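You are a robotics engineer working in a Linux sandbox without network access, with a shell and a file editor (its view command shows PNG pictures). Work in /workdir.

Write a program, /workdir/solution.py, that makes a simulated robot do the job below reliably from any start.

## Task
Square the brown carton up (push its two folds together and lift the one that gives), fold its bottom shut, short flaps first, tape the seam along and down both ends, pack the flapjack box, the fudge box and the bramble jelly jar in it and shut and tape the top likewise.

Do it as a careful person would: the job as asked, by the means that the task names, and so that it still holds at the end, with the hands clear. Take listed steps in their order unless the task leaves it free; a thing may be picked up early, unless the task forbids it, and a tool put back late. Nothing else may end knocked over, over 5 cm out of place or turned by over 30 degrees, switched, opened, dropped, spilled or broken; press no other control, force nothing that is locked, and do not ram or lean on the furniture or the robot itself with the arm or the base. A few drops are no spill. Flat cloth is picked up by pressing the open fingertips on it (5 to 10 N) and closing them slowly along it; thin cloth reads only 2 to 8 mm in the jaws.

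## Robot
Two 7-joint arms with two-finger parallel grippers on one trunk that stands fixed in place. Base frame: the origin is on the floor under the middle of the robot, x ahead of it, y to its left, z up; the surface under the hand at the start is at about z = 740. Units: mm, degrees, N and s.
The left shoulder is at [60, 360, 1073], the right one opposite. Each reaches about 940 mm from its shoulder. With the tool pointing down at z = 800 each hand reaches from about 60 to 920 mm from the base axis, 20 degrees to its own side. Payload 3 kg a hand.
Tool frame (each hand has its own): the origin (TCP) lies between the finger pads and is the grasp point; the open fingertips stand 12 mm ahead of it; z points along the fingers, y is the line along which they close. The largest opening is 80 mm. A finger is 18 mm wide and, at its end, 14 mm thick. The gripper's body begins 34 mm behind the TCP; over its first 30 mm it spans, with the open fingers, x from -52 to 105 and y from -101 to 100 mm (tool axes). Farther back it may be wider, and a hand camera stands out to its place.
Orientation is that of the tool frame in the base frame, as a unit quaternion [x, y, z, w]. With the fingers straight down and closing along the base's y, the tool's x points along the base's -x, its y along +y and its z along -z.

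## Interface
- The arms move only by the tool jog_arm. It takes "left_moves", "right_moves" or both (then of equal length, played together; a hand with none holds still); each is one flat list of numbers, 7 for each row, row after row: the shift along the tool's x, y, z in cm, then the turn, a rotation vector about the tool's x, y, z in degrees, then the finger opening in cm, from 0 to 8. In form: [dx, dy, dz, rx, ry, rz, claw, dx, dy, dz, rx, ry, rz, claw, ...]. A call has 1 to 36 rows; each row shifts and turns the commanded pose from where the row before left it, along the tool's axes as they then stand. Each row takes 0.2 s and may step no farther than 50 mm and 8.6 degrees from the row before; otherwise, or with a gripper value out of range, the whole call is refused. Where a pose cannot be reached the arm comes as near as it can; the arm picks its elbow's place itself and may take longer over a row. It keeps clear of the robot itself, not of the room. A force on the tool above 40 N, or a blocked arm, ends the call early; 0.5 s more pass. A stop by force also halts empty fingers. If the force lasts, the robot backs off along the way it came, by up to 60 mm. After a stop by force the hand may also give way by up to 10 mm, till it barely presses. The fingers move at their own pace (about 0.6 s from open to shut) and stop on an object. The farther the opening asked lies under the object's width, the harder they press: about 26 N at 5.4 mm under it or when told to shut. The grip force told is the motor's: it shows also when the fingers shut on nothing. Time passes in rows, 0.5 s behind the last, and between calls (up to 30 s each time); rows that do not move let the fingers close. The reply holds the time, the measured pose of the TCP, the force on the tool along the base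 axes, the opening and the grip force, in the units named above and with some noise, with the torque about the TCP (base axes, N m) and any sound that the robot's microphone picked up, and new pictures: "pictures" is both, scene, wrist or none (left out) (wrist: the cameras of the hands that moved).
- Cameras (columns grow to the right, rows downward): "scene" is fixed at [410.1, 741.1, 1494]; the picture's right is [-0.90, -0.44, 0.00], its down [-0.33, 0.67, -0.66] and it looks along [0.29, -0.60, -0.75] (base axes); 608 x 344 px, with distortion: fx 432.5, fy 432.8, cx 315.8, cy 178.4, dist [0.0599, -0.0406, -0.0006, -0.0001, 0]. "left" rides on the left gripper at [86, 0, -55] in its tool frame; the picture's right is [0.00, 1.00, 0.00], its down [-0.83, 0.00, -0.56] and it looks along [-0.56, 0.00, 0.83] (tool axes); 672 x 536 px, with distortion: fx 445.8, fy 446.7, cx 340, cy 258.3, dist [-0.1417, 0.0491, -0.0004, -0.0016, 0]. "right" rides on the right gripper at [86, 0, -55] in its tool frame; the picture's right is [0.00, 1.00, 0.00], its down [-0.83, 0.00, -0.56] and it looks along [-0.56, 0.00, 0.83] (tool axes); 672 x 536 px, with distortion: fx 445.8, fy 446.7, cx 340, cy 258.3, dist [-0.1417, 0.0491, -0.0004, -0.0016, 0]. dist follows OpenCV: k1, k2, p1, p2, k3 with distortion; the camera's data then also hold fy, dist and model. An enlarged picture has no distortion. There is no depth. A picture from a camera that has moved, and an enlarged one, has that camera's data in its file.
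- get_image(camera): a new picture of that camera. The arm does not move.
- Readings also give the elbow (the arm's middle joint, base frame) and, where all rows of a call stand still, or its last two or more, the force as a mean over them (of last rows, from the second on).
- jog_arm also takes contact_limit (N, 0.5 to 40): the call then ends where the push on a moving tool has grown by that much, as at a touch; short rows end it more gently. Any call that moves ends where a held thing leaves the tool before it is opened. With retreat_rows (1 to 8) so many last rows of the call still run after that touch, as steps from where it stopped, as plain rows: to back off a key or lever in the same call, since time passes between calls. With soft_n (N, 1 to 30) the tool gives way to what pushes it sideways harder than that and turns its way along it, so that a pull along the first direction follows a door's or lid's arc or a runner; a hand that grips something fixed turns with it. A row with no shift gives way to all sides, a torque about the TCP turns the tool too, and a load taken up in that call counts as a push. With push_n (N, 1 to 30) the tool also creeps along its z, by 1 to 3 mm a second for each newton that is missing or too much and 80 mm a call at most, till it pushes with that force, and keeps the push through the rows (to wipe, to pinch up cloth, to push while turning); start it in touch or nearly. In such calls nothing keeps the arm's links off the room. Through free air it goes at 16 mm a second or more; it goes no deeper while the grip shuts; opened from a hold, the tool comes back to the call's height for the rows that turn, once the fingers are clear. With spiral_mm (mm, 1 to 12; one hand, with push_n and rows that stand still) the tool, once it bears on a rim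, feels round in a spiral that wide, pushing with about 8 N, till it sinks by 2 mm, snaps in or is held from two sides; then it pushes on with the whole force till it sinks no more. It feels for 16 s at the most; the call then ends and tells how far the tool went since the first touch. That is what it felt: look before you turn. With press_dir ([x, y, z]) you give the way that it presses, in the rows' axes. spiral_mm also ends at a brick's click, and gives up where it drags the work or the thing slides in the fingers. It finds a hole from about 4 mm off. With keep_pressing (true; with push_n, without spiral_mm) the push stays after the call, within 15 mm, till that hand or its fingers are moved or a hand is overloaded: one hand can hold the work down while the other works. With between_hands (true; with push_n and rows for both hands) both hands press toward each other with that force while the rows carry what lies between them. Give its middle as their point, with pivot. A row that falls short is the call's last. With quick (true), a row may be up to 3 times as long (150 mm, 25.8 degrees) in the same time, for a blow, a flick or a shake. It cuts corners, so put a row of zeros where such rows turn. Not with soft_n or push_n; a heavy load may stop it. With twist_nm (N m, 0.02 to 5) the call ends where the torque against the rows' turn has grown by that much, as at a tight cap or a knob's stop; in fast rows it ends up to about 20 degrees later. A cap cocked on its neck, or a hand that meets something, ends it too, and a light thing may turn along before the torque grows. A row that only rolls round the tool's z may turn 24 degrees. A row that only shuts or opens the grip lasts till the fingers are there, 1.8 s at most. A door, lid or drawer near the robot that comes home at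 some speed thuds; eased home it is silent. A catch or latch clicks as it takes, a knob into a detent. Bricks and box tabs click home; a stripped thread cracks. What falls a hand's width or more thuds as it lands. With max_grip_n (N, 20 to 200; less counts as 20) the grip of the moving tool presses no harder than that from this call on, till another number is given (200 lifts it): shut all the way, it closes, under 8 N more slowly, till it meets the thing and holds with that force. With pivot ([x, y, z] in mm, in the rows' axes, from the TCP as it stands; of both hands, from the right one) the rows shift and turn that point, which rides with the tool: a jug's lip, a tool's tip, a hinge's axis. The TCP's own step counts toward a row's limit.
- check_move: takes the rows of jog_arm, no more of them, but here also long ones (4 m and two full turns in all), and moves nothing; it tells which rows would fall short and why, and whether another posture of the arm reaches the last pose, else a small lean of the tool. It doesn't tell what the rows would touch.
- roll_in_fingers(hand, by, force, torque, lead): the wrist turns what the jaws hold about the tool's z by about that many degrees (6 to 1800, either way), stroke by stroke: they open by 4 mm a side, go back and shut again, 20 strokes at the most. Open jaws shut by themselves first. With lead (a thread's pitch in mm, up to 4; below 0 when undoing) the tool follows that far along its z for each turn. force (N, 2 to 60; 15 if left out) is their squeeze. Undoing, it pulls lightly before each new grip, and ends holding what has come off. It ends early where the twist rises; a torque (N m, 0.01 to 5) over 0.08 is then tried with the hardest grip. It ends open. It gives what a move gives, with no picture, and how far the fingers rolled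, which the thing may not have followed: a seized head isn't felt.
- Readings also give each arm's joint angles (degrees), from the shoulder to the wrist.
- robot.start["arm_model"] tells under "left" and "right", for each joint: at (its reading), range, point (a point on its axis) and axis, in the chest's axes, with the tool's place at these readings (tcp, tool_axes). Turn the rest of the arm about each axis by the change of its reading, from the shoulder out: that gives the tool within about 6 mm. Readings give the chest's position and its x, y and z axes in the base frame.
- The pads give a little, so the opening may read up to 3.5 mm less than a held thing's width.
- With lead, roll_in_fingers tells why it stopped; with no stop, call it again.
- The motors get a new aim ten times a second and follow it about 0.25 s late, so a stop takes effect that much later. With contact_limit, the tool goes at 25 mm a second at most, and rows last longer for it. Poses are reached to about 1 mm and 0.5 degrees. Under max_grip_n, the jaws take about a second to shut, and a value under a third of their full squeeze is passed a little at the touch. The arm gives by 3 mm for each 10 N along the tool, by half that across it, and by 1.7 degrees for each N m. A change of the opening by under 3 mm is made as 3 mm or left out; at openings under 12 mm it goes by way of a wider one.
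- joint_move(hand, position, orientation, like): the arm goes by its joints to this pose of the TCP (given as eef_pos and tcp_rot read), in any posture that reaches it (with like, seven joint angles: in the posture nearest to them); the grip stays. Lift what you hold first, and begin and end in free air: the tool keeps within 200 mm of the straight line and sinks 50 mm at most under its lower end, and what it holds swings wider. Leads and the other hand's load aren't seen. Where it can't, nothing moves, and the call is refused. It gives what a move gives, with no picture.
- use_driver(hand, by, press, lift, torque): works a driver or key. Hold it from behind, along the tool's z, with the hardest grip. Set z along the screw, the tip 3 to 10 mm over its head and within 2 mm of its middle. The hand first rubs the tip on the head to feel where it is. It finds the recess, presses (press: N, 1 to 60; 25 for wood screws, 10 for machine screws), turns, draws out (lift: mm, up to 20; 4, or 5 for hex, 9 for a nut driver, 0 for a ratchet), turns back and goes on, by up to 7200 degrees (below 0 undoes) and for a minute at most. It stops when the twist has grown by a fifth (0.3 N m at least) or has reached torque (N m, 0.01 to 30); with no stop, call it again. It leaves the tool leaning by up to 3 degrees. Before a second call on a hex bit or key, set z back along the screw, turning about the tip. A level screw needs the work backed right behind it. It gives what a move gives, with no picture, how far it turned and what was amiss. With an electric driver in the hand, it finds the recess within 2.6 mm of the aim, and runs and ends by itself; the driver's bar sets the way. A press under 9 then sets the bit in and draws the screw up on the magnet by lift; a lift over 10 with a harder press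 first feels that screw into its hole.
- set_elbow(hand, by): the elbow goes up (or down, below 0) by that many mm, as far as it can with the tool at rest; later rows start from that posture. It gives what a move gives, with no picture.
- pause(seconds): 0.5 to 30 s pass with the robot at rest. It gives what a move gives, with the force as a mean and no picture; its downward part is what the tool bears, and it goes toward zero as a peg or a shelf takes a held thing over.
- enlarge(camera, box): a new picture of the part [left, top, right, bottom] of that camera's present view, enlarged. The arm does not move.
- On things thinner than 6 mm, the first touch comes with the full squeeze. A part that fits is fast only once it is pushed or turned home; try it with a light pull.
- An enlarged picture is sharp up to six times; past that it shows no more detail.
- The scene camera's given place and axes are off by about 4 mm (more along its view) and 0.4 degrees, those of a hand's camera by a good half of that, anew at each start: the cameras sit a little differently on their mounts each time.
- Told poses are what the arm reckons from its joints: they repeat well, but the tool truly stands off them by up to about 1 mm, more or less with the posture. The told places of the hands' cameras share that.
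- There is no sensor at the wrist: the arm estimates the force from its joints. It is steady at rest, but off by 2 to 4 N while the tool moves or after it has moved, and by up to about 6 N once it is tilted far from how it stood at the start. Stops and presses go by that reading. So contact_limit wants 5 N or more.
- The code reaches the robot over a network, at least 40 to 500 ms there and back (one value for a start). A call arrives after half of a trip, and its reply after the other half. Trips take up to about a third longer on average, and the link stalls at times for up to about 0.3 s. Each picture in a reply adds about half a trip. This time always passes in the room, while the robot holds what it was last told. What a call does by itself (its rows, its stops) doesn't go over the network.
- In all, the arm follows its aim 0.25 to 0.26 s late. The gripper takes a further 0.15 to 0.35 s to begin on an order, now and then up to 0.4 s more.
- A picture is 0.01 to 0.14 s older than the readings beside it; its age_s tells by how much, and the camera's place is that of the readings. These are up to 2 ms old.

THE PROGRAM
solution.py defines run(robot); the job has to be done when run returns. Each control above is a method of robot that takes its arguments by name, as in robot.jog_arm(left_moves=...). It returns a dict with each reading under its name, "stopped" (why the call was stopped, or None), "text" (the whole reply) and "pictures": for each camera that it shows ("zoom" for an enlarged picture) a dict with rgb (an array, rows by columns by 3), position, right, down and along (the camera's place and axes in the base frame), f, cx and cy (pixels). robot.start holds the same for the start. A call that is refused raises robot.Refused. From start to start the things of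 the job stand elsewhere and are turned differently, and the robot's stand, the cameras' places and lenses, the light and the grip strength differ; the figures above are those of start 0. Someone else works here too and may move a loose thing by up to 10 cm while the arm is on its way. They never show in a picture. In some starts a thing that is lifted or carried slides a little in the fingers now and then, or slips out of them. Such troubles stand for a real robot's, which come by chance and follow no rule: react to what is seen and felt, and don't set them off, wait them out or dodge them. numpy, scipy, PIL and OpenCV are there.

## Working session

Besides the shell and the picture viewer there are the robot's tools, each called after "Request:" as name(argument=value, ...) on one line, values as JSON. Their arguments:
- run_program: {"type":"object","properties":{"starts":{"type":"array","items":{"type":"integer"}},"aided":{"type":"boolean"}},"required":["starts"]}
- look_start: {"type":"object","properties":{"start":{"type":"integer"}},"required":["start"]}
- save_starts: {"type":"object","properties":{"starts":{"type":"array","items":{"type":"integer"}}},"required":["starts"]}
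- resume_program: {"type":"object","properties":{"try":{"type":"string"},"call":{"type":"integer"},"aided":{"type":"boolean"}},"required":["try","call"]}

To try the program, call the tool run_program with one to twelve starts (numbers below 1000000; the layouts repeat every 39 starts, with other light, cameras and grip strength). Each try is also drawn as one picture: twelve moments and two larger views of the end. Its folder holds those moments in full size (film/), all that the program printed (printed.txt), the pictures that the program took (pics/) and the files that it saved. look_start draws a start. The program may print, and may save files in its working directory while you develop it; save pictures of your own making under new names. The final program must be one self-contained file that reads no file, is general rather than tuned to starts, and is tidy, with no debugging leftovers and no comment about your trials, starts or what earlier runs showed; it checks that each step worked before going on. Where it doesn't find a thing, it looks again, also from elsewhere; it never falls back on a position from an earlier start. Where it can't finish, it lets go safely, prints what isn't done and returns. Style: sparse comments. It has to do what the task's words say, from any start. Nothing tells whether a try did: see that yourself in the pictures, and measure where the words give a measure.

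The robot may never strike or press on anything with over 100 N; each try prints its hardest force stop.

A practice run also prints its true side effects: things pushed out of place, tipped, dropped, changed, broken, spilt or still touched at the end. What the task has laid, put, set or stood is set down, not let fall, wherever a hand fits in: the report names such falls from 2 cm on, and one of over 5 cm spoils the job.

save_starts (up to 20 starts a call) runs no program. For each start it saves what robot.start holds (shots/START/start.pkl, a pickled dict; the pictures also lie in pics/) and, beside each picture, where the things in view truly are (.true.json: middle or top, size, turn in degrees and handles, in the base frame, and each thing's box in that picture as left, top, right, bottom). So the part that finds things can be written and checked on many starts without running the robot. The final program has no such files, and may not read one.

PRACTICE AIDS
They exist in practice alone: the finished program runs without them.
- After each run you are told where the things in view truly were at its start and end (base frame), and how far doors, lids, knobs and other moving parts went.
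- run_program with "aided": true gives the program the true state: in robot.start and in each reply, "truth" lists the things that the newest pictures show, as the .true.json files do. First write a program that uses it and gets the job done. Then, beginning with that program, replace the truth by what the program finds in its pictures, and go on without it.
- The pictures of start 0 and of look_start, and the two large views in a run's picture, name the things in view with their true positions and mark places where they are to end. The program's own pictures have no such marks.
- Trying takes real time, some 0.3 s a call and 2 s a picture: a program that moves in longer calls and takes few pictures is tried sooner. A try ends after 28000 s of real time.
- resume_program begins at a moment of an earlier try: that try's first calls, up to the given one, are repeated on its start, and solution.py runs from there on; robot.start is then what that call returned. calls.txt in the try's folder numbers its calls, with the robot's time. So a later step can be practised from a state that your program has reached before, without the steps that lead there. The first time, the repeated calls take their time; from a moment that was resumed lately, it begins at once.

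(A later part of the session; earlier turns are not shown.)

```bash
cd /workdir; cat src/30_bot.py src/20_arm.py
```

```text
# How an arm gets to a path: by a jog, or by swings to postures; with its balls while coming and its sweep along the path.
Way = collections.namedtuple('Way', 'score cost swings coming along')


def worth(score):
    return np.log(score) / 2


class Bot:
    """The robot's controls in terms of poses in the base frame."""

    def __init__(self, robot):
        self.robot, self.now = robot, robot.start
        self.arm = {h: Arm(h, vec(60, 360 * SIDE[h], 1073)) for h in HANDS}
        self.aim = {h: self.measured(h) for h in HANDS}
        self.opening = {h: self.width(h) for h in HANDS}
        self.load = {h: [] for h in HANDS}

    def call(self, name, **args):
        reply = getattr(self.robot, name)(**args)
        if 'left_eef_pos' in reply:
            self.now = reply
        return reply

    def measured(self, h):
        return pose(self.now[h + '_eef_pos'], Rotation.from_quat(self.now[h + '_tcp_rot']).as_matrix())

    def width(self, h):
        return self.now[h + '_gripper_width']

    def joints(self, h):
        return vec(*self.now[h + '_joint angles'])

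    def wait(self, seconds):
        self.call('pause', seconds=float(seconds))

    def holds(self, h, solids=(), balls=()):
        """From now on these solids (base frame) and balls (tool frame) ride with the hand."""
        self.load[h] = [solid.moved(inv(self.aim[h])) for solid in solids]
        self.arm[h].carry(list(balls))

    def move(self, paths, grip=None, step=45, swing=8, leeway=0, **options):
        """Plays the paths together; the hands may fall short of them by `leeway`."""
        self.opening.update(grip or {})
        count = max(len(p) for p in paths.values())
        paths = {h: [self.aim[h]] + list(p) + [p[-1]] * (count - len(p)) for h, p in paths.items()}
        poses, legs = dense(paths, step, swing)
        for first in range(0, len(legs) - 1, 36):
            last = min(first + 36, len(legs) - 1)
            rows = {h + '_moves': [float(v) for A, B in zip(p[first:last], p[first + 1:last + 1])
                                   for v in (*apply(inv(A), B[:3, 3]) / 10, *np.degrees(rotvec(A, B)),
                                             min(8, self.opening[h] / 10))] for h, p in poses.items()}
            reply = self.call('jog_arm', **rows, **options)
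            short = any('out of reach' in key for key in reply)
            for h, p in poses.items():
                self.aim[h] = self.measured(h) if reply['stopped'] or short else p[last]
            self.check(reply)
            if short and any(np.linalg.norm((self.aim[h] - p[last])[:3, 3]) > leeway for h, p in poses.items()):
                raise Stopped('a hand did not reach its place')

    def go(self, h, *path, grip=None, **options):
        self.move({h: path}, None if grip is None else {h: grip}, **options)

    def ways(self, h, path, boxes, lasting):
        arm, here, found, starts = self.arm[h], self.joints(h), [], []
        if path is None:
            return [Way(1, 0, [], arm.balls([here, here]), arm.sweep(here, []))]
        first, coming = arm.follow(here[None], [blend(self.aim[h], path[0], t) for t in np.linspace(0, 1, 10)], boxes, None)
        if first[0] > 0:
            score, track = arm.follow(coming[:, -1], path, lasting)
            found.append(Way(min(score[0], 2 * first[0]), 0, [], arm.balls(coming[0]), arm.sweep(track[0], lasting)))
            starts.append(track[0, 0])
        # With the second joint near zero a swing may end in another posture than the one asked for.
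        courses = [(score, .1 + np.linalg.norm(track[0] - here) / 1400 + max(0, .3 - abs(track[0, 1]) / 40), track)
                   for score, track in arm.courses(path, lasting)]
        for score, cost, track in sorted(courses, key=lambda c: 2 * c[1] - worth(c[0]))[::1 + len(courses) // 10]:
            clear, stops, course = arm.route(here, track[0], boxes)
            found.append(Way(min(score, clear), cost * len(stops), stops, arm.balls(course), arm.sweep(track, lasting)))
            starts.append(track[0])
        # A way counts for less if it fails from a slightly different posture.
        beside = arm.follow(np.vstack([arm.swivelled(q, (-10, 10)) for q in starts]), path, lasting)[0] if starts else []
        return [w._replace(score=w.score / (1 + 2 * (other <= 0))) for w, other in zip(found, np.reshape(beside, (-1, 2)).min(1)) if w.score > 0]

    def ease(self, plan, grip, furniture, near):
        """How well a plan would go once the arms were at its start."""
        free, options = self.freedom(plan, grip, furniture, near), []
        for h, path in plan.items():
            courses = self.arm[h].courses(path, furniture + near) if free > 0 else []
            if not courses:
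                return 0
            options.append([(score, self.arm[h].sweep(track, furniture)) for score, track in courses[::1 + len(courses) // 10]])
        if len(plan) == 1:
            return min(free, options[0][0][0])
        n, best = min(len(path) for path in plan.values()), 0
        for (a, A), (b, B) in itertools.product(*options):
            if min(a, b) > best:
                best = max(best, min(a, b, harmony(A, B, n)))
        return min(free, best)

    def choose(self, plan, boxes, lasting):
        """The score of a plan (a path for one hand or both), and the hands' ways to it in the order in which they go."""
        best = -np.inf, 0, None
        for a, b in itertools.product(*[self.ways(h, plan.get(h), boxes, lasting) for h in HANDS]):
            if worth(min(a.score, b.score)) - a.cost - b.cost > best[0]:
                n = min(len(a.along.room), len(b.along.room)) if len(plan) == 2 else None
                coming = [min(gap_between(p.coming[1:], q.coming[0]).min(), gap_between(p.coming[-1], q.coming[1:]).min())
                          for p, q in ((a, b), (b, a))]
                score = min(a.score, b.score, harmony(a.along, b.along, n), (max(coming) - 12) / 35)
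                if score > 0 and worth(score) - a.cost - b.cost > best[0]:
                    best = worth(score) - a.cost - b.cost, score, list(zip(HANDS, (a, b)))[::1 if coming[0] >= coming[1] else -1]
        return best[1:]

    def ready(self, plans, grip, furniture, near, touched=(), moved=(), least=0, tries=3):
        """Takes the first plan that goes easily, else the best, and brings the hands to its start. Gives its number.
        On the plan itself the hands may come to what is `touched`, and what is `moved` is out of the way."""
        tried, lasting = [], [*furniture, *near, *touched]
        for plan in plans:
            free = self.freedom(plan, grip, furniture, near)
            score, order = self.choose(plan, [*lasting, *moved], lasting) if free > 0 else (0, None)
            tried.append((min(score, free), order))
            if tried[-1][0] > .55:
                break
        k = int(np.argmax([score for score, _ in tried]))
        (score, order), plan = tried[k], plans[k]
        self.note('ready', k, [round(float(t[0]), 2) for t in tried], order and [(h[0], *[ii(q) for q in w.swings]) for h, w in order if h in plan])
        if score <= least:
            raise NoWay('the arms have no way to their next move')
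        for h, way in order:
            if h in plan:
                self.opening[h] = grip.get(h, self.opening[h])
                for joints in way.swings:
                    self.swing_to(h, plan[h][0] if joints is way.swings[-1] else self.arm[h].tool(joints), joints)
                if not way.swings:
                    self.go(h, plan[h][0], leeway=15)
                astray = np.abs(self.arm[h].balls(self.joints(h))[0] - way.coming[-1]).max()
                self.note('astray %d' % astray) if astray > 12 else None
                if astray > 25 and tries > 1:
                    self.ready([plan], grip, furniture, near, touched, moved, least, tries - 1)
                    break
        return k

    def freedom(self, plan, grip, furniture, near):
        """How well the hands keep off the near things, and their bodies off the furniture."""
        return min(min(margin(hand_points(grip.get(h, self.opening[h])), path, near), margin(HAND_BODY, path, furniture)) / 8
                   for h, path in plan.items())

    def swing_to(self, h, T, joints, splits=2):
        """A swing that the robot refuses is made in halves."""
        try:
            reply = self.call('joint_move', hand=h, position=T[:3, 3].tolist(), like=joints.tolist(),
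                              orientation=Rotation.from_matrix(T[:3, :3]).as_quat().tolist())
        except self.robot.Refused as refusal:
            self.note('refused', str(refusal)[:300])
            if not splits:
                raise NoWay('the %s arm found no way to its next move' % h) from None
            halfway = (self.joints(h) + joints) / 2
            self.swing_to(h, self.arm[h].tool(halfway), halfway, splits - 1)
            return self.swing_to(h, T, joints, splits - 1)
        self.aim[h] = self.measured(h) if reply['stopped'] else T
        self.check(reply)

    def check(self, reply):
        if reply['stopped']:
            raise (Dropped if 'left the tool' in reply['stopped'] else Stopped)('a move was ' + reply['stopped'].split(';')[0])


# The arms: kinematics, and the choice of a posture that keeps the links off the room.

LINKS = np.array([turn(X, twist) @ shift(a, 0, d) for a, d, twist in (
    (0, 0, 0), (0, 0, -90), (0, 316, 90), (82.5, 0, 90), (-82.5, 384, -90), (0, 0, 90), (88, 0, 90))])
SIGNS = {'left': vec(-1, 1, -1, -1, -1, -1, -1), 'right': vec(1, 1, 1, -1, 1, -1, 1)}
ZERO = vec(0, 0, 0, 0, 0, 180, 0)
LOWEST, HIGHEST = vec(-164, -99, -164, 6, -164, -33, -209), vec(164, 99, 164, 174, 164, 179, 119)
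FLANGE = 207
# Balls round the links: link, centre, radius.
BALLS = np.array([
    (0, 0, 0, -190, 62), (0, 0, 0, -110, 62), (1, 0, 0, -60, 62), (1, 0, 0, 60, 62), (1, 0, -60, 40, 58),
    (1, 0, -120, 0, 62), (1, 0, -170, 0, 62), (2, 0, 0, -100, 62), (2, 0, 0, -55, 57), (2, 82, 60, 0, 56),
    (2, 82, 20, 0, 56), (3, 0, 0, 20, 56), (3, 0, 0, 60, 56), (3, -82, 95, 0, 58), (3, -82, 55, 0, 56),
    (4, 0, 0, -220, 56), (4, 0, 50, -180, 46), (4, 0, 80, -130, 36), (4, 0, 85, -70, 40), (4, 0, 82, 0, 52),
    (4, 0, 30, 0, 52), (5, 0, 0, 9, 52), (5, 88, 35, 0, 48), (5, 88, -15, 0, 48), (5, 45, 0, 0, 50)], float)
UPPER_BALLS, ELBOW_BALLS = slice(0, 9), slice(7, 16)
# Balls in the tool frame.
HAND_BALLS = [(0, 0, -130, 48), (0, 0, -165, 46), (0, -62, -128, 26), (0, 90, -115, 15), (88, 0, -64, 20), (-41, 0, -62, 18)]
HAND_BALLS += [(0, y, z, 21) for y in range(-80, 81, 40) for z in (-54, -88)]
FINGER_BALLS = [(0, y, -3, 15) for y in (-45, 0, 45)]
SEEDS = np.array([(a, b, c, 100, e, 70, -45) for a in (-70, -35, 0, 35, 70, 100) for b in (-25, 25, 60)
                  for c in range(-90, 91, 30) for e in (0, 80, -80)], float)
DETOURS = np.random.default_rng(0).normal(size=(50, 7)) * np.linspace(0, 1, 50)[:, None] * [40, 40, 40, 40, 30, 30, 0]
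# An arm from moment to moment: its balls, points along its forearm, and the room round its elbow.
Sweep = collections.namedtuple('Sweep', 'balls forearm room')


class Arm:
    def __init__(self, hand, shoulder):
        self.sign, self.shoulder = SIGNS[hand], shoulder
        self.carry([])

    def carry(self, load):
        balls = np.vstack([BALLS] + [(6, -x, -y, z + FLANGE, r) for x, y, z, r in HAND_BALLS + load + FINGER_BALLS])
        self.centres = np.column_stack([np.kron(np.arange(7) == link, (x, y, z, 1)) for link, x, y, z, _ in balls])
        self.radii = balls[:, 4]

    def frames(self, Q):
        Q = np.radians(np.atleast_2d(Q) * self.sign + ZERO)
        T = np.tile(LINKS, (len(Q), 1, 1, 1))
        c, s, x, y = np.cos(Q)[..., None], np.sin(Q)[..., None], LINKS[..., 0], LINKS[..., 1]
        T[..., 0], T[..., 1] = c * x + s * y, c * y - s * x
        T[:, 0, :3, 3] += self.shoulder
        for j in range(1, 7):
            T[:, j] = T[:, j - 1] @ T[:, j]
        return T

    def tool(self, q):
        return self.frames(q)[0, 6] @ shift(0, 0, FLANGE) @ turn(Z, 180)

    def twists(self, T, tcp):
        axes = T[:, :, :3, 2] * self.sign[:, None]
        return np.concatenate([np.cross(axes, tcp[:, None] - T[:, :, :3, 3]) / 1000, axes], 2)

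    def swivelled(self, q, angles):
        """The postures beside q that have the same tool pose."""
        return q + np.outer(angles, np.linalg.svd(self.twists(self.frames(q), self.tool(q)[None, :3, 3])[0])[0][:, -1])

    def solve(self, Q, goal, rounds=3):
        """Least joint motion from each posture to the goal, as the robot does it in a jog."""
        Q = np.array(np.atleast_2d(Q), float)
        for k in range(rounds + 1):
            T = self.frames(Q)
            tcp = T[:, 6, :3, 3] + FLANGE * T[:, 6, :3, 2]
            R = T[:, 6, :3, :3] * [-1, -1, 1]
            e = np.c_[(goal[:3, 3] - tcp) / 1000, Rotation.from_matrix(goal[:3, :3] @ R.transpose(0, 2, 1)).as_rotvec()]
            if k == rounds:
                return Q, 1000 * np.linalg.norm(e[:, :3], axis=1) + np.degrees(np.linalg.norm(e[:, 3:], axis=1))
            Jt = self.twists(T, tcp)
            d = (Jt @ np.linalg.solve(Jt.transpose(0, 2, 1) @ Jt + 2e-5 * np.eye(6), e[..., None]))[..., 0]
            Q += np.degrees(d * np.minimum(1, .35 / (np.abs(d).max(1, keepdims=True) + 1e-9)))

    def balls(self, Q):
        P = (self.frames(Q).transpose(0, 2, 1, 3).reshape(-1, 4, 28) @ self.centres).transpose(0, 2, 1)
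        return P * np.c_[np.ones((len(self.radii), 3)), self.radii]

    def sweep(self, Q, boxes):
        T, P = self.frames(Q), self.balls(Q)
        elbow = P[:, ELBOW_BALLS]
        room = np.min([np.full(elbow.shape[:2], 900)] + [b.distance(elbow[..., :3].copy()) - elbow[..., 3] for b in boxes], (0, 2))
        return Sweep(P, np.linspace(T[:, 3, :3, 3], T[:, 4, :3, 3], 7, axis=1), room)

    def postures(self, goal):
        Q, miss = self.solve(SEEDS, goal, 14)
        middle = (LOWEST + HIGHEST) / 2
        Q = wrap(Q - middle) + middle
        Q = Q[(miss < .5) & (slack(Q) > .1)]
        return Q[np.unique(np.round(Q / 12), axis=0, return_index=True)[1]]

    def clearance(self, Q, boxes, count=None):
        """How far the first `count` balls keep off the boxes, and the hand with its load off the upper arm."""
        P = self.balls(Q)
        centres = P[:, :count, :3].copy()
        room = (np.min([b.distance(centres) for b in boxes], 0) - P[:, :count, 3]).min(1)
        return np.minimum(room, gap_between(P[:, UPPER_BALLS], P[:, len(BALLS):], None))

    def follow(self, Q, path, boxes, count=len(BALLS)):
        """How well the path goes from each posture (1 is at ease, under 0 fails), and the joints at its corners."""
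        worst, track = np.ones(len(Q)), [Q]
        poses, legs = dense({0: path}, 60, 12)
        for T, leg in zip(poses[0], legs):
            Q, alive = Q.copy(), worst > 0
            if alive.any():
                after, miss = self.solve(Q[alive], T)
                worst[alive] = np.min([worst[alive], self.clearance(after, boxes, count) / 30, slack(after), (after[:, 3] - 22) / 15,
                                       (45 - np.abs(after - Q[alive]).max(1)) / 15, np.where(miss > 1, -miss, 1)], 0)
                Q[alive] = after
            track[leg:] = [Q]
        return worst, np.stack(track, 1)

    def route(self, start, end, boxes):
        """A swing from posture to posture, straight or by way of a third: its score, stops and course."""
        vias = (start + end) / 2 + DETOURS
        for vias in (vias[:1], vias[slack(vias) > .2]):
            if len(vias):
                course = np.concatenate([np.linspace(start, vias, 7, axis=1)[:, 1:], np.linspace(vias, end, 7, axis=1)[:, 1:]], 1)
                score = np.minimum(1, self.clearance(course.reshape(-1, 7), boxes).reshape(len(vias), -1).min(1) / 20)
                k = np.argmax(score - np.linalg.norm(vias - (start + end) / 2, axis=1) / 400)
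                found = score[k], [end] if len(vias) == 1 else [vias[k], end], np.vstack([start, course[k]])
                if score[k] > .6:
                    break
        return found

    def courses(self, path, boxes):
        """The scores and joints of the postures in which the path goes, the best first."""
        score, track = self.follow(self.postures(path[0]), path, boxes)
        return [(score[i], track[i]) for i in np.argsort(-score) if score[i] > 0]


def hand_parts(opening):
    parts = [Box(ORIGIN, (-20, -101, -108), (20, 101, -34)), Box(ORIGIN, (-52, -16, -80), (-20, 16, -45)),
             Box(shift(88, 0, -64) @ turn(Y, -34), (-16, -14, -12), (16, 14, 9))]
    for T in (shift(0, opening / 2, 0), turn(Z, 180) @ shift(0, opening / 2, 0)):
        parts += [Box(T, (-9, 0, -6), (9, 14, 12)), Box(T, (-10, 0, -14), (10, 20, -6)), Box(T, (-11, 0, -34), (11, 26, -14))]
    return parts


@lru_cache
def hand_points(opening):
    return np.vstack([part.points(12) for part in hand_parts(opening)])


HAND_BODY = hand_points(0)[hand_points(0)[:, 2] < -33]


def gap_between(A, B, last=-len(FINGER_BALLS)):
    """Least distance of two arms' balls, the fingers left out, moment by moment."""
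    A, B = A[..., :last, None, :], B[..., None, :last, :]
    return (np.sqrt(sum((A[..., k] - B[..., k]) ** 2 for k in range(3))) - A[..., 3] - B[..., 3]).min((-1, -2))


def harmony(a, b, count=None):
    """How well two sweeps go together. The robot swerves the elbows when the forearms near each other, which takes room."""
    a, b = (Sweep(*[values[:count] for values in sweep]) for sweep in (a, b))
    apart = np.linalg.norm(a.forearm[:, :, None] - b.forearm[:, None], axis=-1).min((1, 2))
    calm = np.interp(apart, [150, 225, 245, 265], [.01, .04, .15, 1]) + np.interp(np.minimum(a.room, b.room), [0, 120, 260], [0, .05, .5])
    return min(gap_between(a.balls, b.balls).min() / 35, calm.min())


def slack(Q):
    return (np.minimum(Q - LOWEST, HIGHEST - Q) / [20, 20, 20, 8, 20, 20, 20]).min(-1)
```

```bash
cd /workdir; cat src/40_vision.py src/35_things.py
```

```text
# Sight. A colour is the logarithm of red and of blue over green.
COLOURS = {'blue': [(-.22, .16)], 'navy': [(-.44, .41)], 'grey': [(-.02, .02)], 'beige': [(.08, -.13)], 'brown': [(.19, -.28)],
           'orange': [(.38, -.62)], 'green': [(-.42, -.27)], 'pink': [(.35, .16)], 'red': [(.8, -.03), (.45, -.03)]}
BORDER, SHRINK, EDGE_DOUBT = 24, 4, 3
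Edges = collections.namedtuple('Edges', 'view rows pixels scale sought')


class Fit(collections.namedtuple('Fit', 'pose form spread share count')):
    """Beside the result: how uncertain its place is, and what share and number of outline points lie on edges."""

    @property
    def sure(self):
        return self.spread < 4 and self.share > .25 and self.count > 20


class Camera:
    """What is learnt about a camera: its colour cast, and its shift and turn on its mount."""

    def __init__(self):
        self.cast, self.slip = np.zeros(2, np.float32), np.zeros(6)


class View:
    def __init__(self, picture, camera, hidden):
        height, width = picture['rgb'].shape[:2]
        K = np.array([[picture['f'], 0, picture['cx']], [0, picture.get('fy', picture['f']), picture['cy']], [0, 0, 1]])
        self.camera, self.size = camera, (width + 2 * BORDER, height + 2 * BORDER)
        self.focus, self.centre = K.diagonal()[:2], K[:2, 2] + BORDER
        self.pose = pose(picture['position'], np.column_stack([picture[axis] for axis in ('right', 'down', 'along')]))
        maps = cv2.initUndistortRectifyMap(K, vec(*picture.get('dist', [0] * 5)), None, K + BORDER * np.outer(X + Y, Z), self.size, cv2.CV_32FC1)
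        rgb = cv2.GaussianBlur(cv2.remap(picture['rgb'].astype(np.float32), *maps, cv2.INTER_LINEAR), (0, 0), 1) + 4
        self.chroma = np.log(rgb[..., ::2] / rgb[..., 1:2])
        clear = ((np.abs(maps[0] - width / 2) < width / 2 - 4) & (np.abs(maps[1] - height / 2) < height / 2 - 4)).astype(np.uint8)
        self.clear = clear & ~cv2.dilate(self.shadow(hidden), np.ones((13, 13), np.uint8))
        self.weight = self.clear * np.clip(rgb.max(2) / 20 - .5, 0, 1)

    def project(self, P, slip=None):
        """The pixels and the depths of the points."""
        slip = self.camera.slip if slip is None else slip
        T = self.pose @ pose(slip[:3], cv2.Rodrigues(np.radians(slip[3:]))[0])
        P = (P - T[:3, 3]) @ T[:3, :3]
        return P[..., :2] / np.maximum(P[..., 2:], 1) * self.focus + self.centre, P[..., 2]

    def hulls(self, clouds):
        """For each cloud of points its number, the numbers of the points round its outline, and their pixels."""
        for k, (pixels, depth) in enumerate(zip(*self.project(clouds))):
            ahead = np.flatnonzero(depth > 15)
            if len(ahead) > 2:
                ring = ahead[cv2.convexHull(pixels[ahead].astype(np.float32), returnPoints=False)[:, 0]]
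                yield k, ring, pixels[ring]

    def shadow(self, solids):
        mask = np.zeros(self.size[::-1], np.uint8)
        for _, _, hull in self.hulls(wires(solids)):
            cv2.fillConvexPoly(mask, np.int32(16 * hull), 1, shift=4)
        return mask

    def evidence(self, colours, neutral=()):
        """1 where one of the colours shows, -1 where another does, 0 where a neutral one or nothing does."""
        red, blue = cv2.split(self.chroma - self.camera.cast)

        def nearest(names):
            return np.sqrt(np.min([(red - r) ** 2 + (blue - b) ** 2 for name in names for r, b in COLOURS[name]], 0))

        own, other = nearest(colours), nearest(set(COLOURS) - {*colours, *neutral})
        between = nearest(neutral) if neutral else np.inf
        lead = np.maximum(np.minimum(other, between) - own, 0) - np.maximum(np.minimum(own, between) - other, 0)
        return np.float32(np.clip(lead / .08, -1, 1) * self.weight)


def balance(views, thing):
    """Sets the cameras' casts so that the thing has its colour."""
    for camera in 2 * list({view.camera for view in views}):
        seen = np.vstack([view.chroma[(view.shadow(thing.solids()) * view.weight > .5) & (view.evidence(thing.colours, thing.neutral) >= 0)]
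                          for view in views if view.camera is camera])
        if len(seen) > 1000:
            camera.cast = np.float32(np.median(seen, 0) - COLOURS[thing.colours[0]][0])


def wires(solids):
    return np.reshape([solid.wire() for solid in solids], (-1, 84, 3))


class Finder:
    """Finds one thing in some views."""

    def __init__(self, thing, views, covers=()):
        self.thing, self.views = thing, views
        self.maps = [view.evidence(thing.colours, thing.neutral) * (1 - view.shadow(covers)) for view in views]
        self.small = [cv2.resize(m, None, fx=1 / SHRINK, fy=1 / SHRINK, interpolation=cv2.INTER_AREA) for m in self.maps]

    def score(self, clouds):
        """How well the thing's colour fills the outline and keeps out of a rim round it, and how much of it is inside."""
        score = inside = 0
        for view, small in zip(self.views, self.small):
            hulls = [np.int32(16 * (hull + .5) / SHRINK - 8) for _, _, hull in view.hulls(clouds)]
            canvas, own = np.zeros(small.shape, np.uint8), np.maximum(small, 0)
            cv2.polylines(canvas, hulls, True, 2, self.thing.rim, shift=4)
            for hull in hulls:
                cv2.fillConvexPoly(canvas, hull, 1, shift=4)
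            score += np.vdot(canvas == 1, small) - 2 * np.vdot(canvas == 2, own)
            inside += np.vdot(canvas == 1, own)
        return score, inside

    def search(self, seeds, form, step, tries=2):
        """Climbs from the best of the seeds to the best pose. Gives its score and the pose."""
        clouds, found = wires(self.thing.marks(ORIGIN, form)), []
        moves = np.array([(cos(a), sin(a), 0) for a in range(0, 360, 60)] + [Z, -Z]) * (1, 1, 50 / np.abs(clouds).max())

        def rate(poses):
            return np.array([self.score(apply(T, clouds)) for T in poses])

        ratings = rate(seeds)
        for k in np.unique(np.argsort(-ratings, 0)[:tries]):
            score, T, stride = ratings[k, 0], seeds[k], step / 2
            for _ in range(40):
                near = [T @ planar(*stride * move) for move in moves]
                scores = rate(near)[:, 0]
                score, T, stride = (scores.max(), near[scores.argmax()], stride) if scores.max() > score else (score, T, stride / 2)
                if stride < 2:
                    break
            found.append((score, T))
        return max(found, key=lambda f: f[0])

    def find(self, seeds, board):
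        """The best fit of the thing near one of the seeds, or None if it does not show."""
        thing, best = self.thing, None
        start = self.search(seeds, thing.guesses(np.inf)[0][0], thing.step)[1]
        for form, doubt in thing.guesses(board.inset(start)):
            score, T = self.search([start @ turn(Z, a) for a in thing.yaws], form, thing.step / 2, 1)
            found, = fit([(self, T, form, doubt)])
            if score > 0 and found.sure and (not best or found.count > 1.15 * best.count):
                best = found
        return best

    def edges(self, T, form, reach):
        """For each view: points of the outline (as mixtures of wire points), and the edges that show across it there."""
        marks, across = self.thing.marks(T, form), np.arange(-reach - 4, reach + 5)
        clouds = wires(marks)
        for view, evidence in zip(self.views, self.maps):
            rows = [(k, i, j, t, *unit((b - a)[::-1] * (1, -1))) for k, ring, hull in view.hulls(clouds)
                    for i, j, a, b in zip(ring, np.roll(ring, -1), hull, np.roll(hull, -1, 0))
                    for n in [round(np.linalg.norm(clouds[k, i] - clouds[k, j]) / 4)] for t in (np.arange(n) + .5) / max(n, 1)]
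            rows = np.reshape(rows, (-1, 6))
            pixels, depth = view.project(mixed(clouds, rows))
            lines = np.float32(pixels[:, None] + across[:, None] * rows[:, None, 4:])

            def along(image):
                return cv2.remap(image, lines, None, cv2.INTER_LINEAR)

            shown = along(view.clear).all(1) & (along(view.shadow(marks))[:, reach + 6] == 0) if len(rows) else []
            if not np.any(shown):
                continue
            rows, pixels, depth, lines = rows[shown], pixels[shown], depth[shown], lines[shown]
            runs, chroma = cv2.blur(along(evidence), (3, 1)), along(view.chroma)
            inside, outside = runs[:, 1:-7], runs[:, 7:-1]
            change = np.linalg.norm(chroma[:, 2:] - chroma[:, :-2], axis=2)
            strength = change[:, 3:-3] * (inside - outside) * (inside > -.3)
            n, k = np.arange(len(rows)), strength.argmax(1)
            a, b, c = (change[n, k + d] for d in (2, 3, 4))
            offset = k - reach + np.clip((c - a) / np.maximum(2 * (2 * b - a - c), 1e-6), -1, 1)
            seen = strength[n, k] > .07
            yield Edges(view, rows[seen], (pixels + offset[:, None] * rows[:, 4:])[seen], depth[seen] / view.focus[0], len(rows))


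def mixed(clouds, rows):
    k, i, j = rows[:, :3].T.astype(int)
    return clouds[k, i] + rows[:, 3:4] * (clouds[k, j] - clouds[k, i])


def fit(guesses, leeway=30, cameras=(), reaches=(12, 7, 4, 3)):
    """Lays the things' outlines on the edges that show, from a guess (finder, pose, form, doubt) for each;
    the slips of the cameras that are given are found along with them."""
    priors = [vec(leeway, leeway, leeway / 2, *doubt) for *_, doubt in guesses] + [vec(1.5, 1.5, 1.5, .17, .17, .17)] * len(cameras)
    cuts, prior = np.cumsum([len(p) for p in priors])[:-1], np.concatenate(priors)

    def states(x):
        return [(T @ planar(*p[:3]), np.add(form, p[3:])) for (_, T, form, _), p in zip(guesses, np.split(x * prior, cuts))]

    def misses(x):
        slips, out = dict(zip(cameras, np.split(x * prior, cuts)[len(guesses):])), []
        for (finder, *_), state, group in zip(guesses, states(x), edges):
            clouds = wires(finder.thing.marks(*state))
            out.append(np.concatenate([[]] + [
                ((e.view.project(mixed(clouds, e.rows), slips.get(e.view.camera))[0] - e.pixels) * e.rows[:, 4:]).sum(1) * e.scale for e in group]))
        return out

    x = np.zeros(len(prior))
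    for reach in reaches:
        edges = [list(finder.edges(*state, reach)) for (finder, *_), state in zip(guesses, states(x))]
        r, first = np.concatenate(misses(x)), x
        J = np.column_stack([np.concatenate(misses(x + 1e-3 * e)) - r for e in np.eye(len(x))]) / 1e-3
        for _ in range(8):
            weights = 1 / (1 + ((r + J @ (x - first)) / (.3 * reach)) ** 2) / EDGE_DOUBT ** 2
            H = J.T @ (weights[:, None] * J) + np.eye(len(x))
            x = np.linalg.solve(H, J.T @ (weights * (J @ first - r)))
        for camera, slip in zip(cameras, np.split(x * prior, cuts)[len(guesses):]):
            camera.slip = slip
    spreads = np.split(np.sqrt(inv(H).diagonal()) * prior, cuts)
    return [Fit(*state, spread[:2].max(), (np.abs(r) < 1.5).sum() / max(1, sum(e.sought for e in group)), (np.abs(r) < 1.5).sum())
            for state, spread, r, group in zip(states(x), spreads, misses(x), edges)]


class Eyes:
    """Takes pictures and keeps the things' poses up to date from them."""

    def __init__(self, bot, board):
        self.bot, self.board, self.cameras = bot, board, collections.defaultdict(Camera)

    def view(self, name, reply=None):
        bot = self.bot
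        picture = (reply or bot.call('get_image', camera=name))['pictures'][name]
        if name in HANDS:
            hidden = [part.moved(bot.measured(name)) for part in hand_parts(bot.width(name))[3:] + bot.load[name]]
        else:
            hidden = [Box(shift(x, y, z), [-r] * 3, [r] * 3) for h in HANDS for x, y, z, r in bot.arm[h].balls(bot.joints(h))[0]]
        return View(picture, self.cameras[name], hidden)

    def find(self, thing, views, centre, reach, covers=()):
        """Searches round the centre. True if the thing shows there. What `covers` holds might be taken for a lying jar."""
        looks = [copy.copy(thing).lies(lying) for lying in (False, True)] if isinstance(thing, Jar) else [thing]
        fits = [Finder(look, views, covers if k else ()).find(look.seeds(centre, reach), self.board) for k, look in enumerate(looks)]
        k = np.argmax([found.share - .2 * k if found else -1 for k, found in enumerate(fits)])
        self.bot.note('find', thing.name, [found and '%.1f %.2f %d' % found[2:] for found in fits])
        if fits[k]:
            thing.pose, thing.form, thing.views = fits[k].pose, fits[k].form, views
            if isinstance(thing, Jar) and thing.lies(k).lying:
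                thing.pose = max(thing.pose, thing.pose @ planar(4, 0, 180), key=lambda T: sum(
                    np.vdot(view.shadow(thing.lid(T, thing.form)), view.evidence(['red'])) for view in views))
        return bool(fits[k])

    def unmoved(self, thing, views):
        """Whether the views show the thing where it is thought to be; a small thing's pose is refined by them."""
        finder, T = Finder(thing, views), thing.pose
        doubt = thing.guesses(self.board.inset(T))[-1][1]
        here, = fit([(finder, T, thing.form, doubt)], leeway=3)
        other, = fit([(finder, finder.search(thing.seeds(T, (60, 60)), thing.form, thing.step)[1], thing.form, doubt)], leeway=10)
        self.bot.note('confirm', thing.name, '%.1f' % apart(here.pose, T), '%.1f %.2f %d' % here[2:], '%.1f %d' % (apart(other.pose, T), other.count))
        near, far = (apart(found.pose, T, 0 if isinstance(thing, Jar) else 1) for found in (here, other))
        if not here.sure or near > 9 or (other.count > 1.15 * here.count and far > 9):
            return False
        if thing.views and isinstance(thing, (Good, Gun)):
            thing.pose, thing.form = fit([(Finder(thing, [*thing.views, *views]), T, thing.form, doubt)], reaches=(7, 5, 4))[0][:2]
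        return True

    def shows(self, good, carton, views):
        """Whether the good's colour shows in the carton's opening."""
        opening = [Box(carton.frame, (-LENGTH, -WIDTH, SHORT_WALL), (LENGTH, WIDTH, LONG_WALL))]
        counts = [(view.shadow(opening) * view.evidence(good.colours, good.neutral) > .5).sum() for view in views]
        self.bot.note('shows', counts)
        return max(counts, default=0) > 200

    def stayed(self, carton, before):
        """For each number of the carton's form: whether the views fit better with that flap, or the whole carton, as it was."""
        def rate(thing, form):
            finder = Finder(thing, carton.views)
            found, = fit([(finder, carton.pose, form, thing.doubt)], reaches=(7, 4, 3))
            strange = sum((view.shadow(thing.marks(*found[:2])) * (m < -.3)).sum() for view, m in zip(finder.views, finder.maps))
            return vec(found.count, -int(strange))

        bar, was = rate(carton, carton.form) + (12, -600), (0, *before.up * 2)
        if before.lying != carton.lying:
            return np.full(5, all(rate(before, before.form) > bar))
        return np.array([abs(was[k] - carton.form[k]) > 25 and all(rate(carton, np.where(np.arange(5) == k, was, carton.form)) > bar)
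                         for k in range(5)])

    def taped(self, carton):
        """Whether the strip shows along the seam, on both flaps."""
        seam = np.linspace((20 - LENGTH, 0, LONG_WALL + CARD), (LENGTH - 20, 0, LONG_WALL + CARD), 20)
        points, gains = apply(carton.frame, seam + vec(-45, -8, 8, 45)[:, None, None] * Y), []
        for view in carton.views:
            chroma = cv2.remap(view.chroma, np.float32(view.project(points)[0]), None, cv2.INTER_LINEAR)
            warmth = chroma[..., 0] - chroma[..., 1]
            gains.append(np.percentile(warmth[1:3].min(0) - warmth[::3].mean(0), 20))
        self.bot.note('strip', ['%.2f' % g for g in gains])
        return max(gains) > .1

# The things. A thing's pose lies on the board under its middle; its form holds what else is to be found about it.

# The carton: inner half length and half width, half heights of the walls, flap length, card thickness.
LENGTH, WIDTH, LONG_WALL, SHORT_WALL, FLAP, CARD = 115, 80, 50.5, 47, 80, 3.5
# The angles of the long and the short flaps.
OPEN, SPREAD, TUCKED, AJAR, SHUT = (0, 0), (-60, 0), (-60, 64), (44, 70), (90, 90)
BOARD_LEVEL, BOARD_SIZE = 752, (338, 797, 12)


class Thing:
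    pose, form, doubt, views = None, (), (), ()
    # For finding it: the colours that tell nothing, the rim round its outline, and the steps of a search.
    neutral, rim, step, yaws = (), 4, 50, (-25, 0, 25)
    slopes, watchers = (25, 45), HANDS

    def parts(self, T, form):
        raise NotImplementedError

    def marks(self, T, form):
        """The parts that show in the thing's colours."""
        return self.parts(T, form)

    def seeds(self, centre, reach):
        xs, ys = (np.arange(-(r // self.step), r // self.step + 1) * self.step for r in reach)
        return [centre @ planar(x, y, a) for x in xs for y in ys for a in self.yaws]

    def guesses(self, inset):
        """The forms that it may have so far inside the board's edge, each with its doubt; the likeliest first."""
        return [(self.form, self.doubt)]

    def solids(self):
        return [] if self.pose is None else self.parts(self.pose, self.form)


class Board(Thing):
    name, colours, neutral, height, range, rim = 'packing board', ['blue'], ['navy'], 0, 500, 12

    def parts(self, T, form):
        x, y, z = BOARD_SIZE
        return [Box(T, (-x / 2, -y / 2, -z), (x / 2, y / 2, 0))]

    def inset(self, T):
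        return np.inf if self.pose is None else (vec(*BOARD_SIZE) / 2 - np.abs(apply(inv(self.pose), T[:3, 3])))[:2].min()


class Flat(Thing):
    """The carton as it comes; its pose is under the crease between the two walls that lie below."""
    name, colours, neutral, height, range, rim = 'flat carton', ['brown'], ['beige'], 0, 450, 24

    def parts(self, T, form):
        x = LONG_WALL + FLAP
        return [Box(T, (-x, -2 * WIDTH, 0), (x, 2 * LENGTH, 2 * CARD))]

    def marks(self, T, form):
        gape = 2 * WIDTH * sin(2)
        panels = [(0, 0, 0, LENGTH, LONG_WALL), (-2 * WIDTH, gape, -2, WIDTH, SHORT_WALL),
                  (-2 * WIDTH, CARD + gape, 0, LENGTH, LONG_WALL), (2 * (LENGTH - WIDTH), CARD + gape, -2, WIDTH, SHORT_WALL)]
        return [Box(T @ shift(0, y, z) @ turn(X, slope), (-x, inset, 0), (x, 2 * half - inset, CARD))
                for y, z, slope, half, high in panels for x, inset in ((high, 0), (high + FLAP, 3))]


class Carton(Thing):
    """Its form: the shear, then the angles of the flaps that are up (or far, while it lies)."""
    name, colours, neutral, range, slopes, rim = 'carton', ['brown', 'orange'], ['beige'], 400, (48, 35), 12

    def becomes(self, up, down=None, lying=False):
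        self.up, self.down, self.lying, self.views = up, down or self.down, lying, ()
        self.height = LENGTH + CARD if lying else LONG_WALL + (CARD if self.down == SHUT else FLAP)
        self.form = (self.form[0] if len(self.form) else 0, *up, *up)
        self.doubt = (4, *[.1 if angle >= 88 else 2 if angle == 0 else 10 for angle in up + up])

    @property
    def frame(self):
        return self.pose @ shift(0, 0, self.height)

    def parts(self, T, form):
        shear, walls, ups, downs = form[0], [], [], []
        T = T @ shift(0, 0, self.height) @ (turn(Y, 90) @ turn(Z, -shear) if self.lying else ORIGIN)
        for k, angle in enumerate(form[1:]):
            side = T @ turn(Z, 180 * (k // 2))
            if k % 2:
                wall, half, high = side @ planar(LENGTH, 0, shear - 90), WIDTH, SHORT_WALL
            else:
                wall, half, high = side @ shift(-WIDTH * sin(shear), WIDTH * cos(shear), 0), LENGTH, LONG_WALL
            walls.append(Box(wall, (-half, 0, -high), (half, CARD, high)))
            for flaps, end, a in ((ups, wall, angle), (downs, wall @ turn(Y, 180), self.down[k % 2])):
                flaps.append(Box(end @ shift(0, 0, high) @ turn(X, a), (3 - half, 0, 0), (half - 3, CARD, FLAP)))
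        return walls + ups + downs

    def solids(self):
        x, y, z = LENGTH + CARD, WIDTH + CARD, LONG_WALL + FLAP
        if self.lying:
            return [Box(self.frame, (-z, -y, -x), (z, y, x))]
        return [Box(self.frame, (-x, -y, -self.height), (x, y, LONG_WALL + CARD))] + super().solids()[4:8]


class Gun(Thing):
    name, colours, height, range, step, watchers = 'tape gun', ['navy'], 29, 320, 25, ['right']

    def parts(self, T, form):
        T = T @ shift(0, 0, self.height)
        return [Can(T @ shift(35, 10, 0), 52.5, -24, 24), Box(T, (-153, -28, -15), (-25, -6, 15)),
                Can(T @ shift(141.5, -50.5, 0), 12, -26, 26)]

    def marks(self, T, form):
        T = T @ shift(0, 0, self.height)
        return [Can(T @ shift(36, 9.2, 0), 36.8, 24.6, 25.6), Box(T, (-151.5, -27.8, -14.6), (-24.2, -7.9, 14.1))]


class Good(Thing):
    """Its form: its two tilts and how much higher it stands."""
    form, doubt, range, lying = (0, 0, 0), (.1, .1, .1), 260, False
    neutral, step, yaws = ['grey', 'beige'], 30, (-45, 0, 45, 90)

    def __init__(self, name, colour, *size):
        self.name, self.colours, self.size, self.height = name, [colour], vec(*size), size[2] / 2

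    def middle(self, T, form):
        return T @ shift(0, 0, self.height + form[2]) @ turn(X, form[0]) @ turn(Y, form[1])

    def parts(self, T, form):
        return [Box(self.middle(T, form), -self.size / 2, self.size / 2)]

    def guesses(self, inset):
        return [((0, 0, 0), self.doubt)] + [((tilt, 0, -3), (10, 10, 5)) for tilt in (-12, 12) if inset < 12]


class Jar(Good):
    """Of a standing jar the lid is sought, of a lying one the jelly too."""
    step = 20

    def lies(self, lying):
        self.lying, self.colours, self.yaws = (True, ['red', 'pink'], Good.yaws) if lying else (False, ['red'], (0,))
        return self

    def parts(self, T, form):
        return [Can(self.middle(T, form), self.size[0] / 2, -self.height, self.height)]

    def lid(self, T, form):
        return [Can(self.middle(T, form), 24.3, self.height - 11.3, self.height - .6)]

    def marks(self, T, form):
        return [Can(self.middle(T, form), 24.3, 5 - self.height, self.height - .6)] if self.lying else self.lid(T, form)

    def guesses(self, inset):
        z = (self.size[0] / 2 - self.height) * self.lying - BOARD_SIZE[2] * (inset < -8)
        return [((0, 90 * self.lying, z), self.doubt)]
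```

```bash
cd /workdir; cat dev/hook.py; cat dev/sm.sh dev/lg.sh dev/off.py dev/final.py dev/drys.sh
```

```text
# ---------------------------------------------------------------- dev hooks
import os, pickle, time, re
np.set_printoptions(precision=1, suppress=True, linewidth=200)
LOG=open('log.txt','w'); os.makedirs('ev',exist_ok=True); os.makedirs('st',exist_ok=True)
def log(*a): print(*a,file=LOG,flush=True)
def ii(v): return '('+','.join('%d'%round(float(a)) for a in v)+')'
DRY='tmp/dry' in os.getcwd()
TR={}; DEV={'n':0,'job':None,'t0':time.time(),'last':time.time(),'limit':4800,'bias':{h:np.zeros(3) for h in HANDS},'cpu':0,'ev':0,'fresh':set()}
def take(r):
    t=r.get('truth')
    if t:
        things=t['things'] if isinstance(t,dict) else t
        for a in things: TR[a['name'].replace('brown carton ','')]=a
        DEV['fresh']={a['name'] for a in things}
_call=Bot.call
def call(self,name,**kw):
    DEV['n']+=1; DEV['cpu']+=time.time()-DEV['last']; DEV['last']=None
    q0={h:self.joints(h) for h in HANDS}; T0=dict(self.aim)
    try: r=_call(self,name,**kw)
    finally: DEV['last']=time.time()
    take(r)
    if DEV['n']>1300 or time.time()-DEV['t0']>DEV['limit']: log('WATCHDOG calls/time'); os._exit(1)
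    if name=='jog_arm' and not DRY:
        for h in HANDS:
            if h+'_moves' in kw:
                q,T=q0[h],T0[h]
                for m in np.reshape(kw[h+'_moves'],(-1,7)): T=T@pose(m[:3]*10,cv2.Rodrigues(np.radians(m[3:6]))[0]); q=self.arm[h].solve(q,T,2)[0][0]
                if np.abs(self.joints(h)-q).max()>12: log('  ! %d swerve'%DEV['n'],h,ii(q0[h]),ii(q),ii(self.joints(h)),'other',ii(self.joints(OTHER[h])))
    if name=='joint_move' and np.abs(self.joints(kw['hand'])-kw['like']).max()>12: log('  ! %d other posture'%DEV['n'],kw['hand'],ii(kw['like']),ii(self.joints(kw['hand'])))
    std=('time','eef_pos','tcp_rot','contact_force','wrist_torque','gripper_width','grasp_force','joint angles','elbow','chest','text','pictures','truth','stopped','arm_model','joints allow','so far','mean force','taken')
    extra={k:v for k,v in r.items() if not any(t in k for t in std)}
    if r.get('stopped') or extra: log('  !',DEV['n'],name,(r.get('stopped') or '')[:110],str(extra)[:300])
    return r
Bot.call=call
class Loader(pickle.Unpickler):
    def persistent_load(self,name): return globals()[name] if isinstance(name,str) else load_view(*name)
class Dumper(pickle.Pickler):
    def persistent_id(self,o):
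        if isinstance(o,View): return (o.file,o.name)
        return o.__name__ if isinstance(o,type) and globals().get(o.__name__) is o and o.__module__==Job.__module__ else None
def dump(o,name):
    if not DRY:
        with open(name,'wb') as f: Dumper(f).dump(o)
def load_view(file,name):
    p,hidden=Loader(open(file,'rb')).load(); p['rgb']=cv2.imdecode(p.pop('png'),1)
    v=View.__new__(View); _view_init(v,p,DEV['cameras'][name],hidden); v.file,v.name=file,name; return v
_view_init=View.__init__
def view_init(self,picture,camera,hidden):
    _view_init(self,picture,camera,hidden)
    self.name=[k for k,c in DEV['cameras'].items() if c is camera][0]; self.file=os.path.abspath('ev/v%03d_%s.pkl'%(DEV['n'],self.name))
    p=dict(picture); p['png']=cv2.imencode('.png',p.pop('rgb'))[1]; dump((p,hidden),self.file)
View.__init__=view_init
def tplanar(name,z=752,dyaw=0):
    t=[v for k,v in TR.items() if k.endswith(name)][0]; return planar(*t['centre'][:2],t['yaw']+dyaw,z)
def t_pose(j,th):
    if th is j.board: return tplanar('packing board',dyaw=90),()
    if th is j.flat: return tplanar('brown carton',dyaw=90)@shift(0,-115,0),()
    if th is j.gun: return tplanar('tape gun'),()
    if th is j.carton:
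        f,bk=vec(*TR['brown carton']['centre']),vec(*TR['back wall']['centre']); exp=th.pose
        if th.lying: d=vec(*TR['front top flap']['centre'])-TR['front bottom flap']['centre'] if abs(TR.get('front bottom flap',{}).get('now',0))<20 else (f-bk)@turn(Z,90)[:3,:3]; a=np.degrees(np.arctan2(d[1],d[0]))
        else: a=TR['brown carton']['yaw']
        return planar(*(f+bk)[:2]/2,yaw_of(exp)+wrap(a-yaw_of(exp),180),752),th.form
    t=TR[th.name]; B=j.board.pose; T=planar(*t['centre'][:2],t['yaw'],752); dz=t['centre'][2]-752-th.height; tilt=t.get('tilt',0)
    if tilt>45: return planar(*t['centre'][:2],yaw_of(B)+100,752),(0,90,dz)
    if isinstance(th,Jar): return shift(T[:3,3]),(0,0,0)
    a=Rotation.from_matrix((inv(T)@turn(B[:3,0],-tilt)@T)[:3,:3]).as_euler('XYZ',degrees=True)
    return T,(a[0],a[1],dz)
def error(th):
    try: T,form=t_pose(DEV['job'],th); D=inv(T)@th.pose
    except Exception: return None,''
    return (T,form),'err(%.1f,%.1f,%.1f)'%(D[0,3],D[1,3],0 if isinstance(th,Jar) and not th.lying else wrap(yaw_of(D),180))
def spy(name):
    inner=getattr(Eyes,name)
    def outer(self,thing,*a):
        before=copy.copy(thing); DEV['ev']+=1; k=DEV['ev']; DEV['notes']=[]
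        r=inner(self,thing,*a); notes=DEV.pop('notes'); truth,e=error(thing) if name in('find','unmoved') and thing.pose is not None else (None,'')
        dump(dict(kind=name,thing=before,args=a,result=r,after=thing,truth=truth,TR=TR,board=self.board,cameras={k:(c.cast,c.slip) for k,c in self.cameras.items()}),'ev/e%03d_%03d.pkl'%(DEV['n'],k))
        moved='moved %d'%apart(before.pose,thing.pose,1) if before.pose is not None and apart(before.pose,thing.pose,1)>6 else ''
        log('    %s%d e%d'%('' if (not np.any(r) if name=='stayed' else np.all(r)) else 'NO ',DEV['n'],k),*notes,e,moved,ii(thing.form) if name=='find' and len(thing.form) else ii(r) if name=='stayed' else '')
        return r
    setattr(Eyes,name,outer)
def note(self,tag):
    b=self.bot; c=TR.get('brown carton',{}); Bi=inv(self.board.pose) if self.board.pose is not None else ORIGIN; F={h:vec(*b.now[h+'_contact_force']) for h in HANDS}
    if tag in('tare','come'): DEV['bias']=F
    if tag in('tare','above','aside','round','off','let go','leave','steady'): return
    if tag.startswith('survey'): tag+=' board %s flat %s'%(error(self.board)[1],error(self.flat)[1])
    s=' '.join('%s e%s F%s'%(h[0],ii(b.measured(h)[:3,3]-b.aim[h][:3,3]),ii(F[h]-DEV['bias'][h])) for h in HANDS)
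    w=' '.join('%s%s'%(n[:2],ii(apply(Bi,TR[n]['centre']))) for n in ('brown carton','back wall') if n in TR)
    log(DEV['n'],'%.0fs'%b.now['time'],tag,s,'|',w,c.get('yaw'),c.get('tilt'),' '.join(''.join(w[0] for w in n.split())+'=%.0f'%t['now'] for n,t in sorted(TR.items()) if 'now' in t and abs(t['now'])>1 and n!='back wall'))
Job.note=note
Bot.note=lambda self,*a: DEV['notes'].extend(a) if 'notes' in DEV else log('   ',*a)
_persist=Job.persist
def persist(self,step):
    b=self.bot; name=getattr(step,'__name__','pack'); DEV['step']=DEV.get('step',-1)+1
    if DEV['step']<DEV.get('skip',0): return
    log('== %d %s call %d real %.0f cpu %.0f'%(DEV['step'],name,DEV['n'],time.time()-DEV['t0'],DEV['cpu']))
    dump((DEV['n'],DEV['step'],b.aim,b.opening,TR,{k:v for k,v in self.__dict__.items() if k not in('bot','eyes')},{k:(c.cast,c.slip) for k,c in self.eyes.cameras.items()}),'st/%d.pkl'%DEV['step'])
    return _persist(self,step)
Job.persist=persist
def start(robot,res=None):
    j=Job(robot); DEV['job']=j; DEV['cameras']=j.eyes.cameras
    for name in('find','unmoved','stayed','taped','shows'): spy(name)
    if res:
        DEV['n'],DEV['skip'],j.bot.aim,j.bot.opening,T,d,cams=Loader(open('/workdir/runs/%s/st/%d.pkl'%res,'rb')).load(); TR.update(T); j.__dict__.update(d); j.eyes.board=j.board
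        for k,(cast,slip) in cams.items(): j.eyes.cameras[k].cast,j.eyes.cameras[k].slip=cast,slip
    take(robot.start)
    return j
def watchdog():
    while True:
        time.sleep(5); last=DEV['last']
        if last and time.time()-last>600: log('WATCHDOG compute'); os._exit(1)
def run(robot):
    import threading; threading.Thread(target=watchdog,daemon=True).start()
    try: experiment(robot)
    except Exception:
        import traceback; log(*[l for l in traceback.format_exc().splitlines() if 'File' in l or l[:1] not in ' '][-6:])
    log('end call',DEV['n'],'real %.0f s cpu %.0f'%(time.time()-DEV['t0'],DEV['cpu']))
# sm.sh RUNDIR: only the oddities of a log
f=runs/$1/log.txt
awk '/^==/{step=$2" "$3; next} /ready|station|squaring/{next} /heard/&&!/thud|crack/{next}
 / e[0-9]+ /{bad=($1=="NO"); if(match($0,/err\([^)]*\)/)){split(substr($0,RSTART+4,RLENGTH-5),e,","); if(e[1]*e[1]+e[2]*e[2]>12||e[3]*e[3]>9) bad=1} if(match($0,/moved [0-9]+/)&&substr($0,RSTART+6,RLENGTH-6)+0>27) bad=1; if(bad) print step": "$0; next}
 /^[0-9]+ [0-9]+s /&&!/TROUBLE|deeper/{next} {print step": "$0}' $f | sed "s/ l e(.*//; s/  */ /g; s/'//g; s/np.int64//g" | cut -c1-${2:-190} | head -${3:-22}; cat runs/$1/printed.txt | cut -c1-150
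# lg.sh RUN_DIR FROM_CALL TO_CALL: the log without the planner's lines
awk -v a=$2 -v b=${3:-9999} '/^[0-9]+ /{n=$1} /^  ! /{n=$2} n>=a&&n<=b' runs/$1/log.txt | grep -v "ready\|station" | sed 's/ ba([^)]*)//; s/ e(/(/g; s/ F(/F(/g' | cut -c1-${4:-170}
# offline: loads src + hook loader.  ev(run,k) -> event dict ; pic(run,'v127_left') -> rgb
import glob,os,sys,pickle,time
os.makedirs('/workdir/tmp/dry_off',exist_ok=True); os.chdir('/workdir/tmp/dry_off')
for f in sorted(glob.glob('/workdir/src/*.py'))+['/workdir/dev/hook.py']: exec(compile(open(f).read(),f,'exec'))
DEV['cameras']=collections.defaultdict(Camera)
_lv=load_view
def load_view(file,name):
    if not os.path.exists(file): file='/workdir/runs/%s/ev/%s'%(DEV['run'],os.path.basename(file))
    return _lv(file,name)
def evs(run): return sorted(glob.glob('/workdir/runs/%s/ev/e*.pkl'%run))
def ev(run,k):
    DEV['run']=run; DEV['cameras']=collections.defaultdict(Camera)
    f=k if isinstance(k,str) else glob.glob('/workdir/runs/%s/ev/e*_%03d.pkl'%(run,k))[0]
    e=Loader(open(f,'rb')).load()
    for n,(c,s) in e['cameras'].items(): DEV['cameras'][n].cast,DEV['cameras'][n].slip=c,s
    return e
def pic(run,name):
    p,_=Loader(open('/workdir/runs/%s/ev/%s.pkl'%(run,name),'rb')).load(); return cv2.imdecode(p['png'],1)
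def rgb_of(v): return cv2.imdecode(Loader(open(v.file,'rb')).load()[0]['png'],1)
def sheet(ims,cols,scale,out='/workdir/tmp/a.png'):
    ims=[cv2.resize(i,(int(672*scale),int(536*scale)),interpolation=cv2.INTER_AREA) for i in ims]
    ims+=[ims[0]*0]*(-len(ims)%cols)
    cv2.imwrite(out,np.vstack([np.hstack(ims[i:i+cols]) for i in range(0,len(ims),cols)])[...,::-1])
class FB:
    def __init__(s): s.notes=[]
    def note(s,*a): s.notes.append(' '.join(map(str,a)))
import glob,ast
src=''.join(open(f).read() for f in sorted(glob.glob('/workdir/src/*.py')))
out=''.join(l for l in src.splitlines(True) if '.note(' not in l)
ast.parse(out); open('/workdir/solution.py','w').write(out); print(len(out.splitlines()),'lines')
# drys.sh N...: dry runs, two at a time; prints only the weak spots
export OMP_NUM_THREADS=1
one() { timeout 200 python3 dev/dry.py $1 | sed 's/ l e(.*//; s/ \[(.[lr].*//' | awk -v n=$1 'BEGIN{printf "%s:",n} /^==/{next} /station|squaring/{k=$1; last[k]=$0; next} /ready/{k=$2+1; gsub(/.*\[|\].*/,""); split($0,a,", "); if(a[k]<0.3) w=w" "a[k]; next} /\?\?/{w=w" gap"$6"/"$8; next} /TROUBLE/{printf " %s",$0; next} /^[0-9]+ [0-9]+s /{if(w!="") printf " %s[%s ]",$3,w; if($3=="pressed"||$3=="slid") printf " %s",$3; w=""; next} /off|WHY|slid 0|room.*False/{next} /^end call/{printf " (%s,%ss)",$3,$5; next} {printf " %s",$0} END{print " |" last["station"] last["squaring"] w}' | sed 's/  */ /g' | cut -c1-${W:-420}; }
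for n in "$@"; do one $n & if [ $(jobs -r | wc -l) -ge 2 ]; then wait -n; fi; done; wait
```

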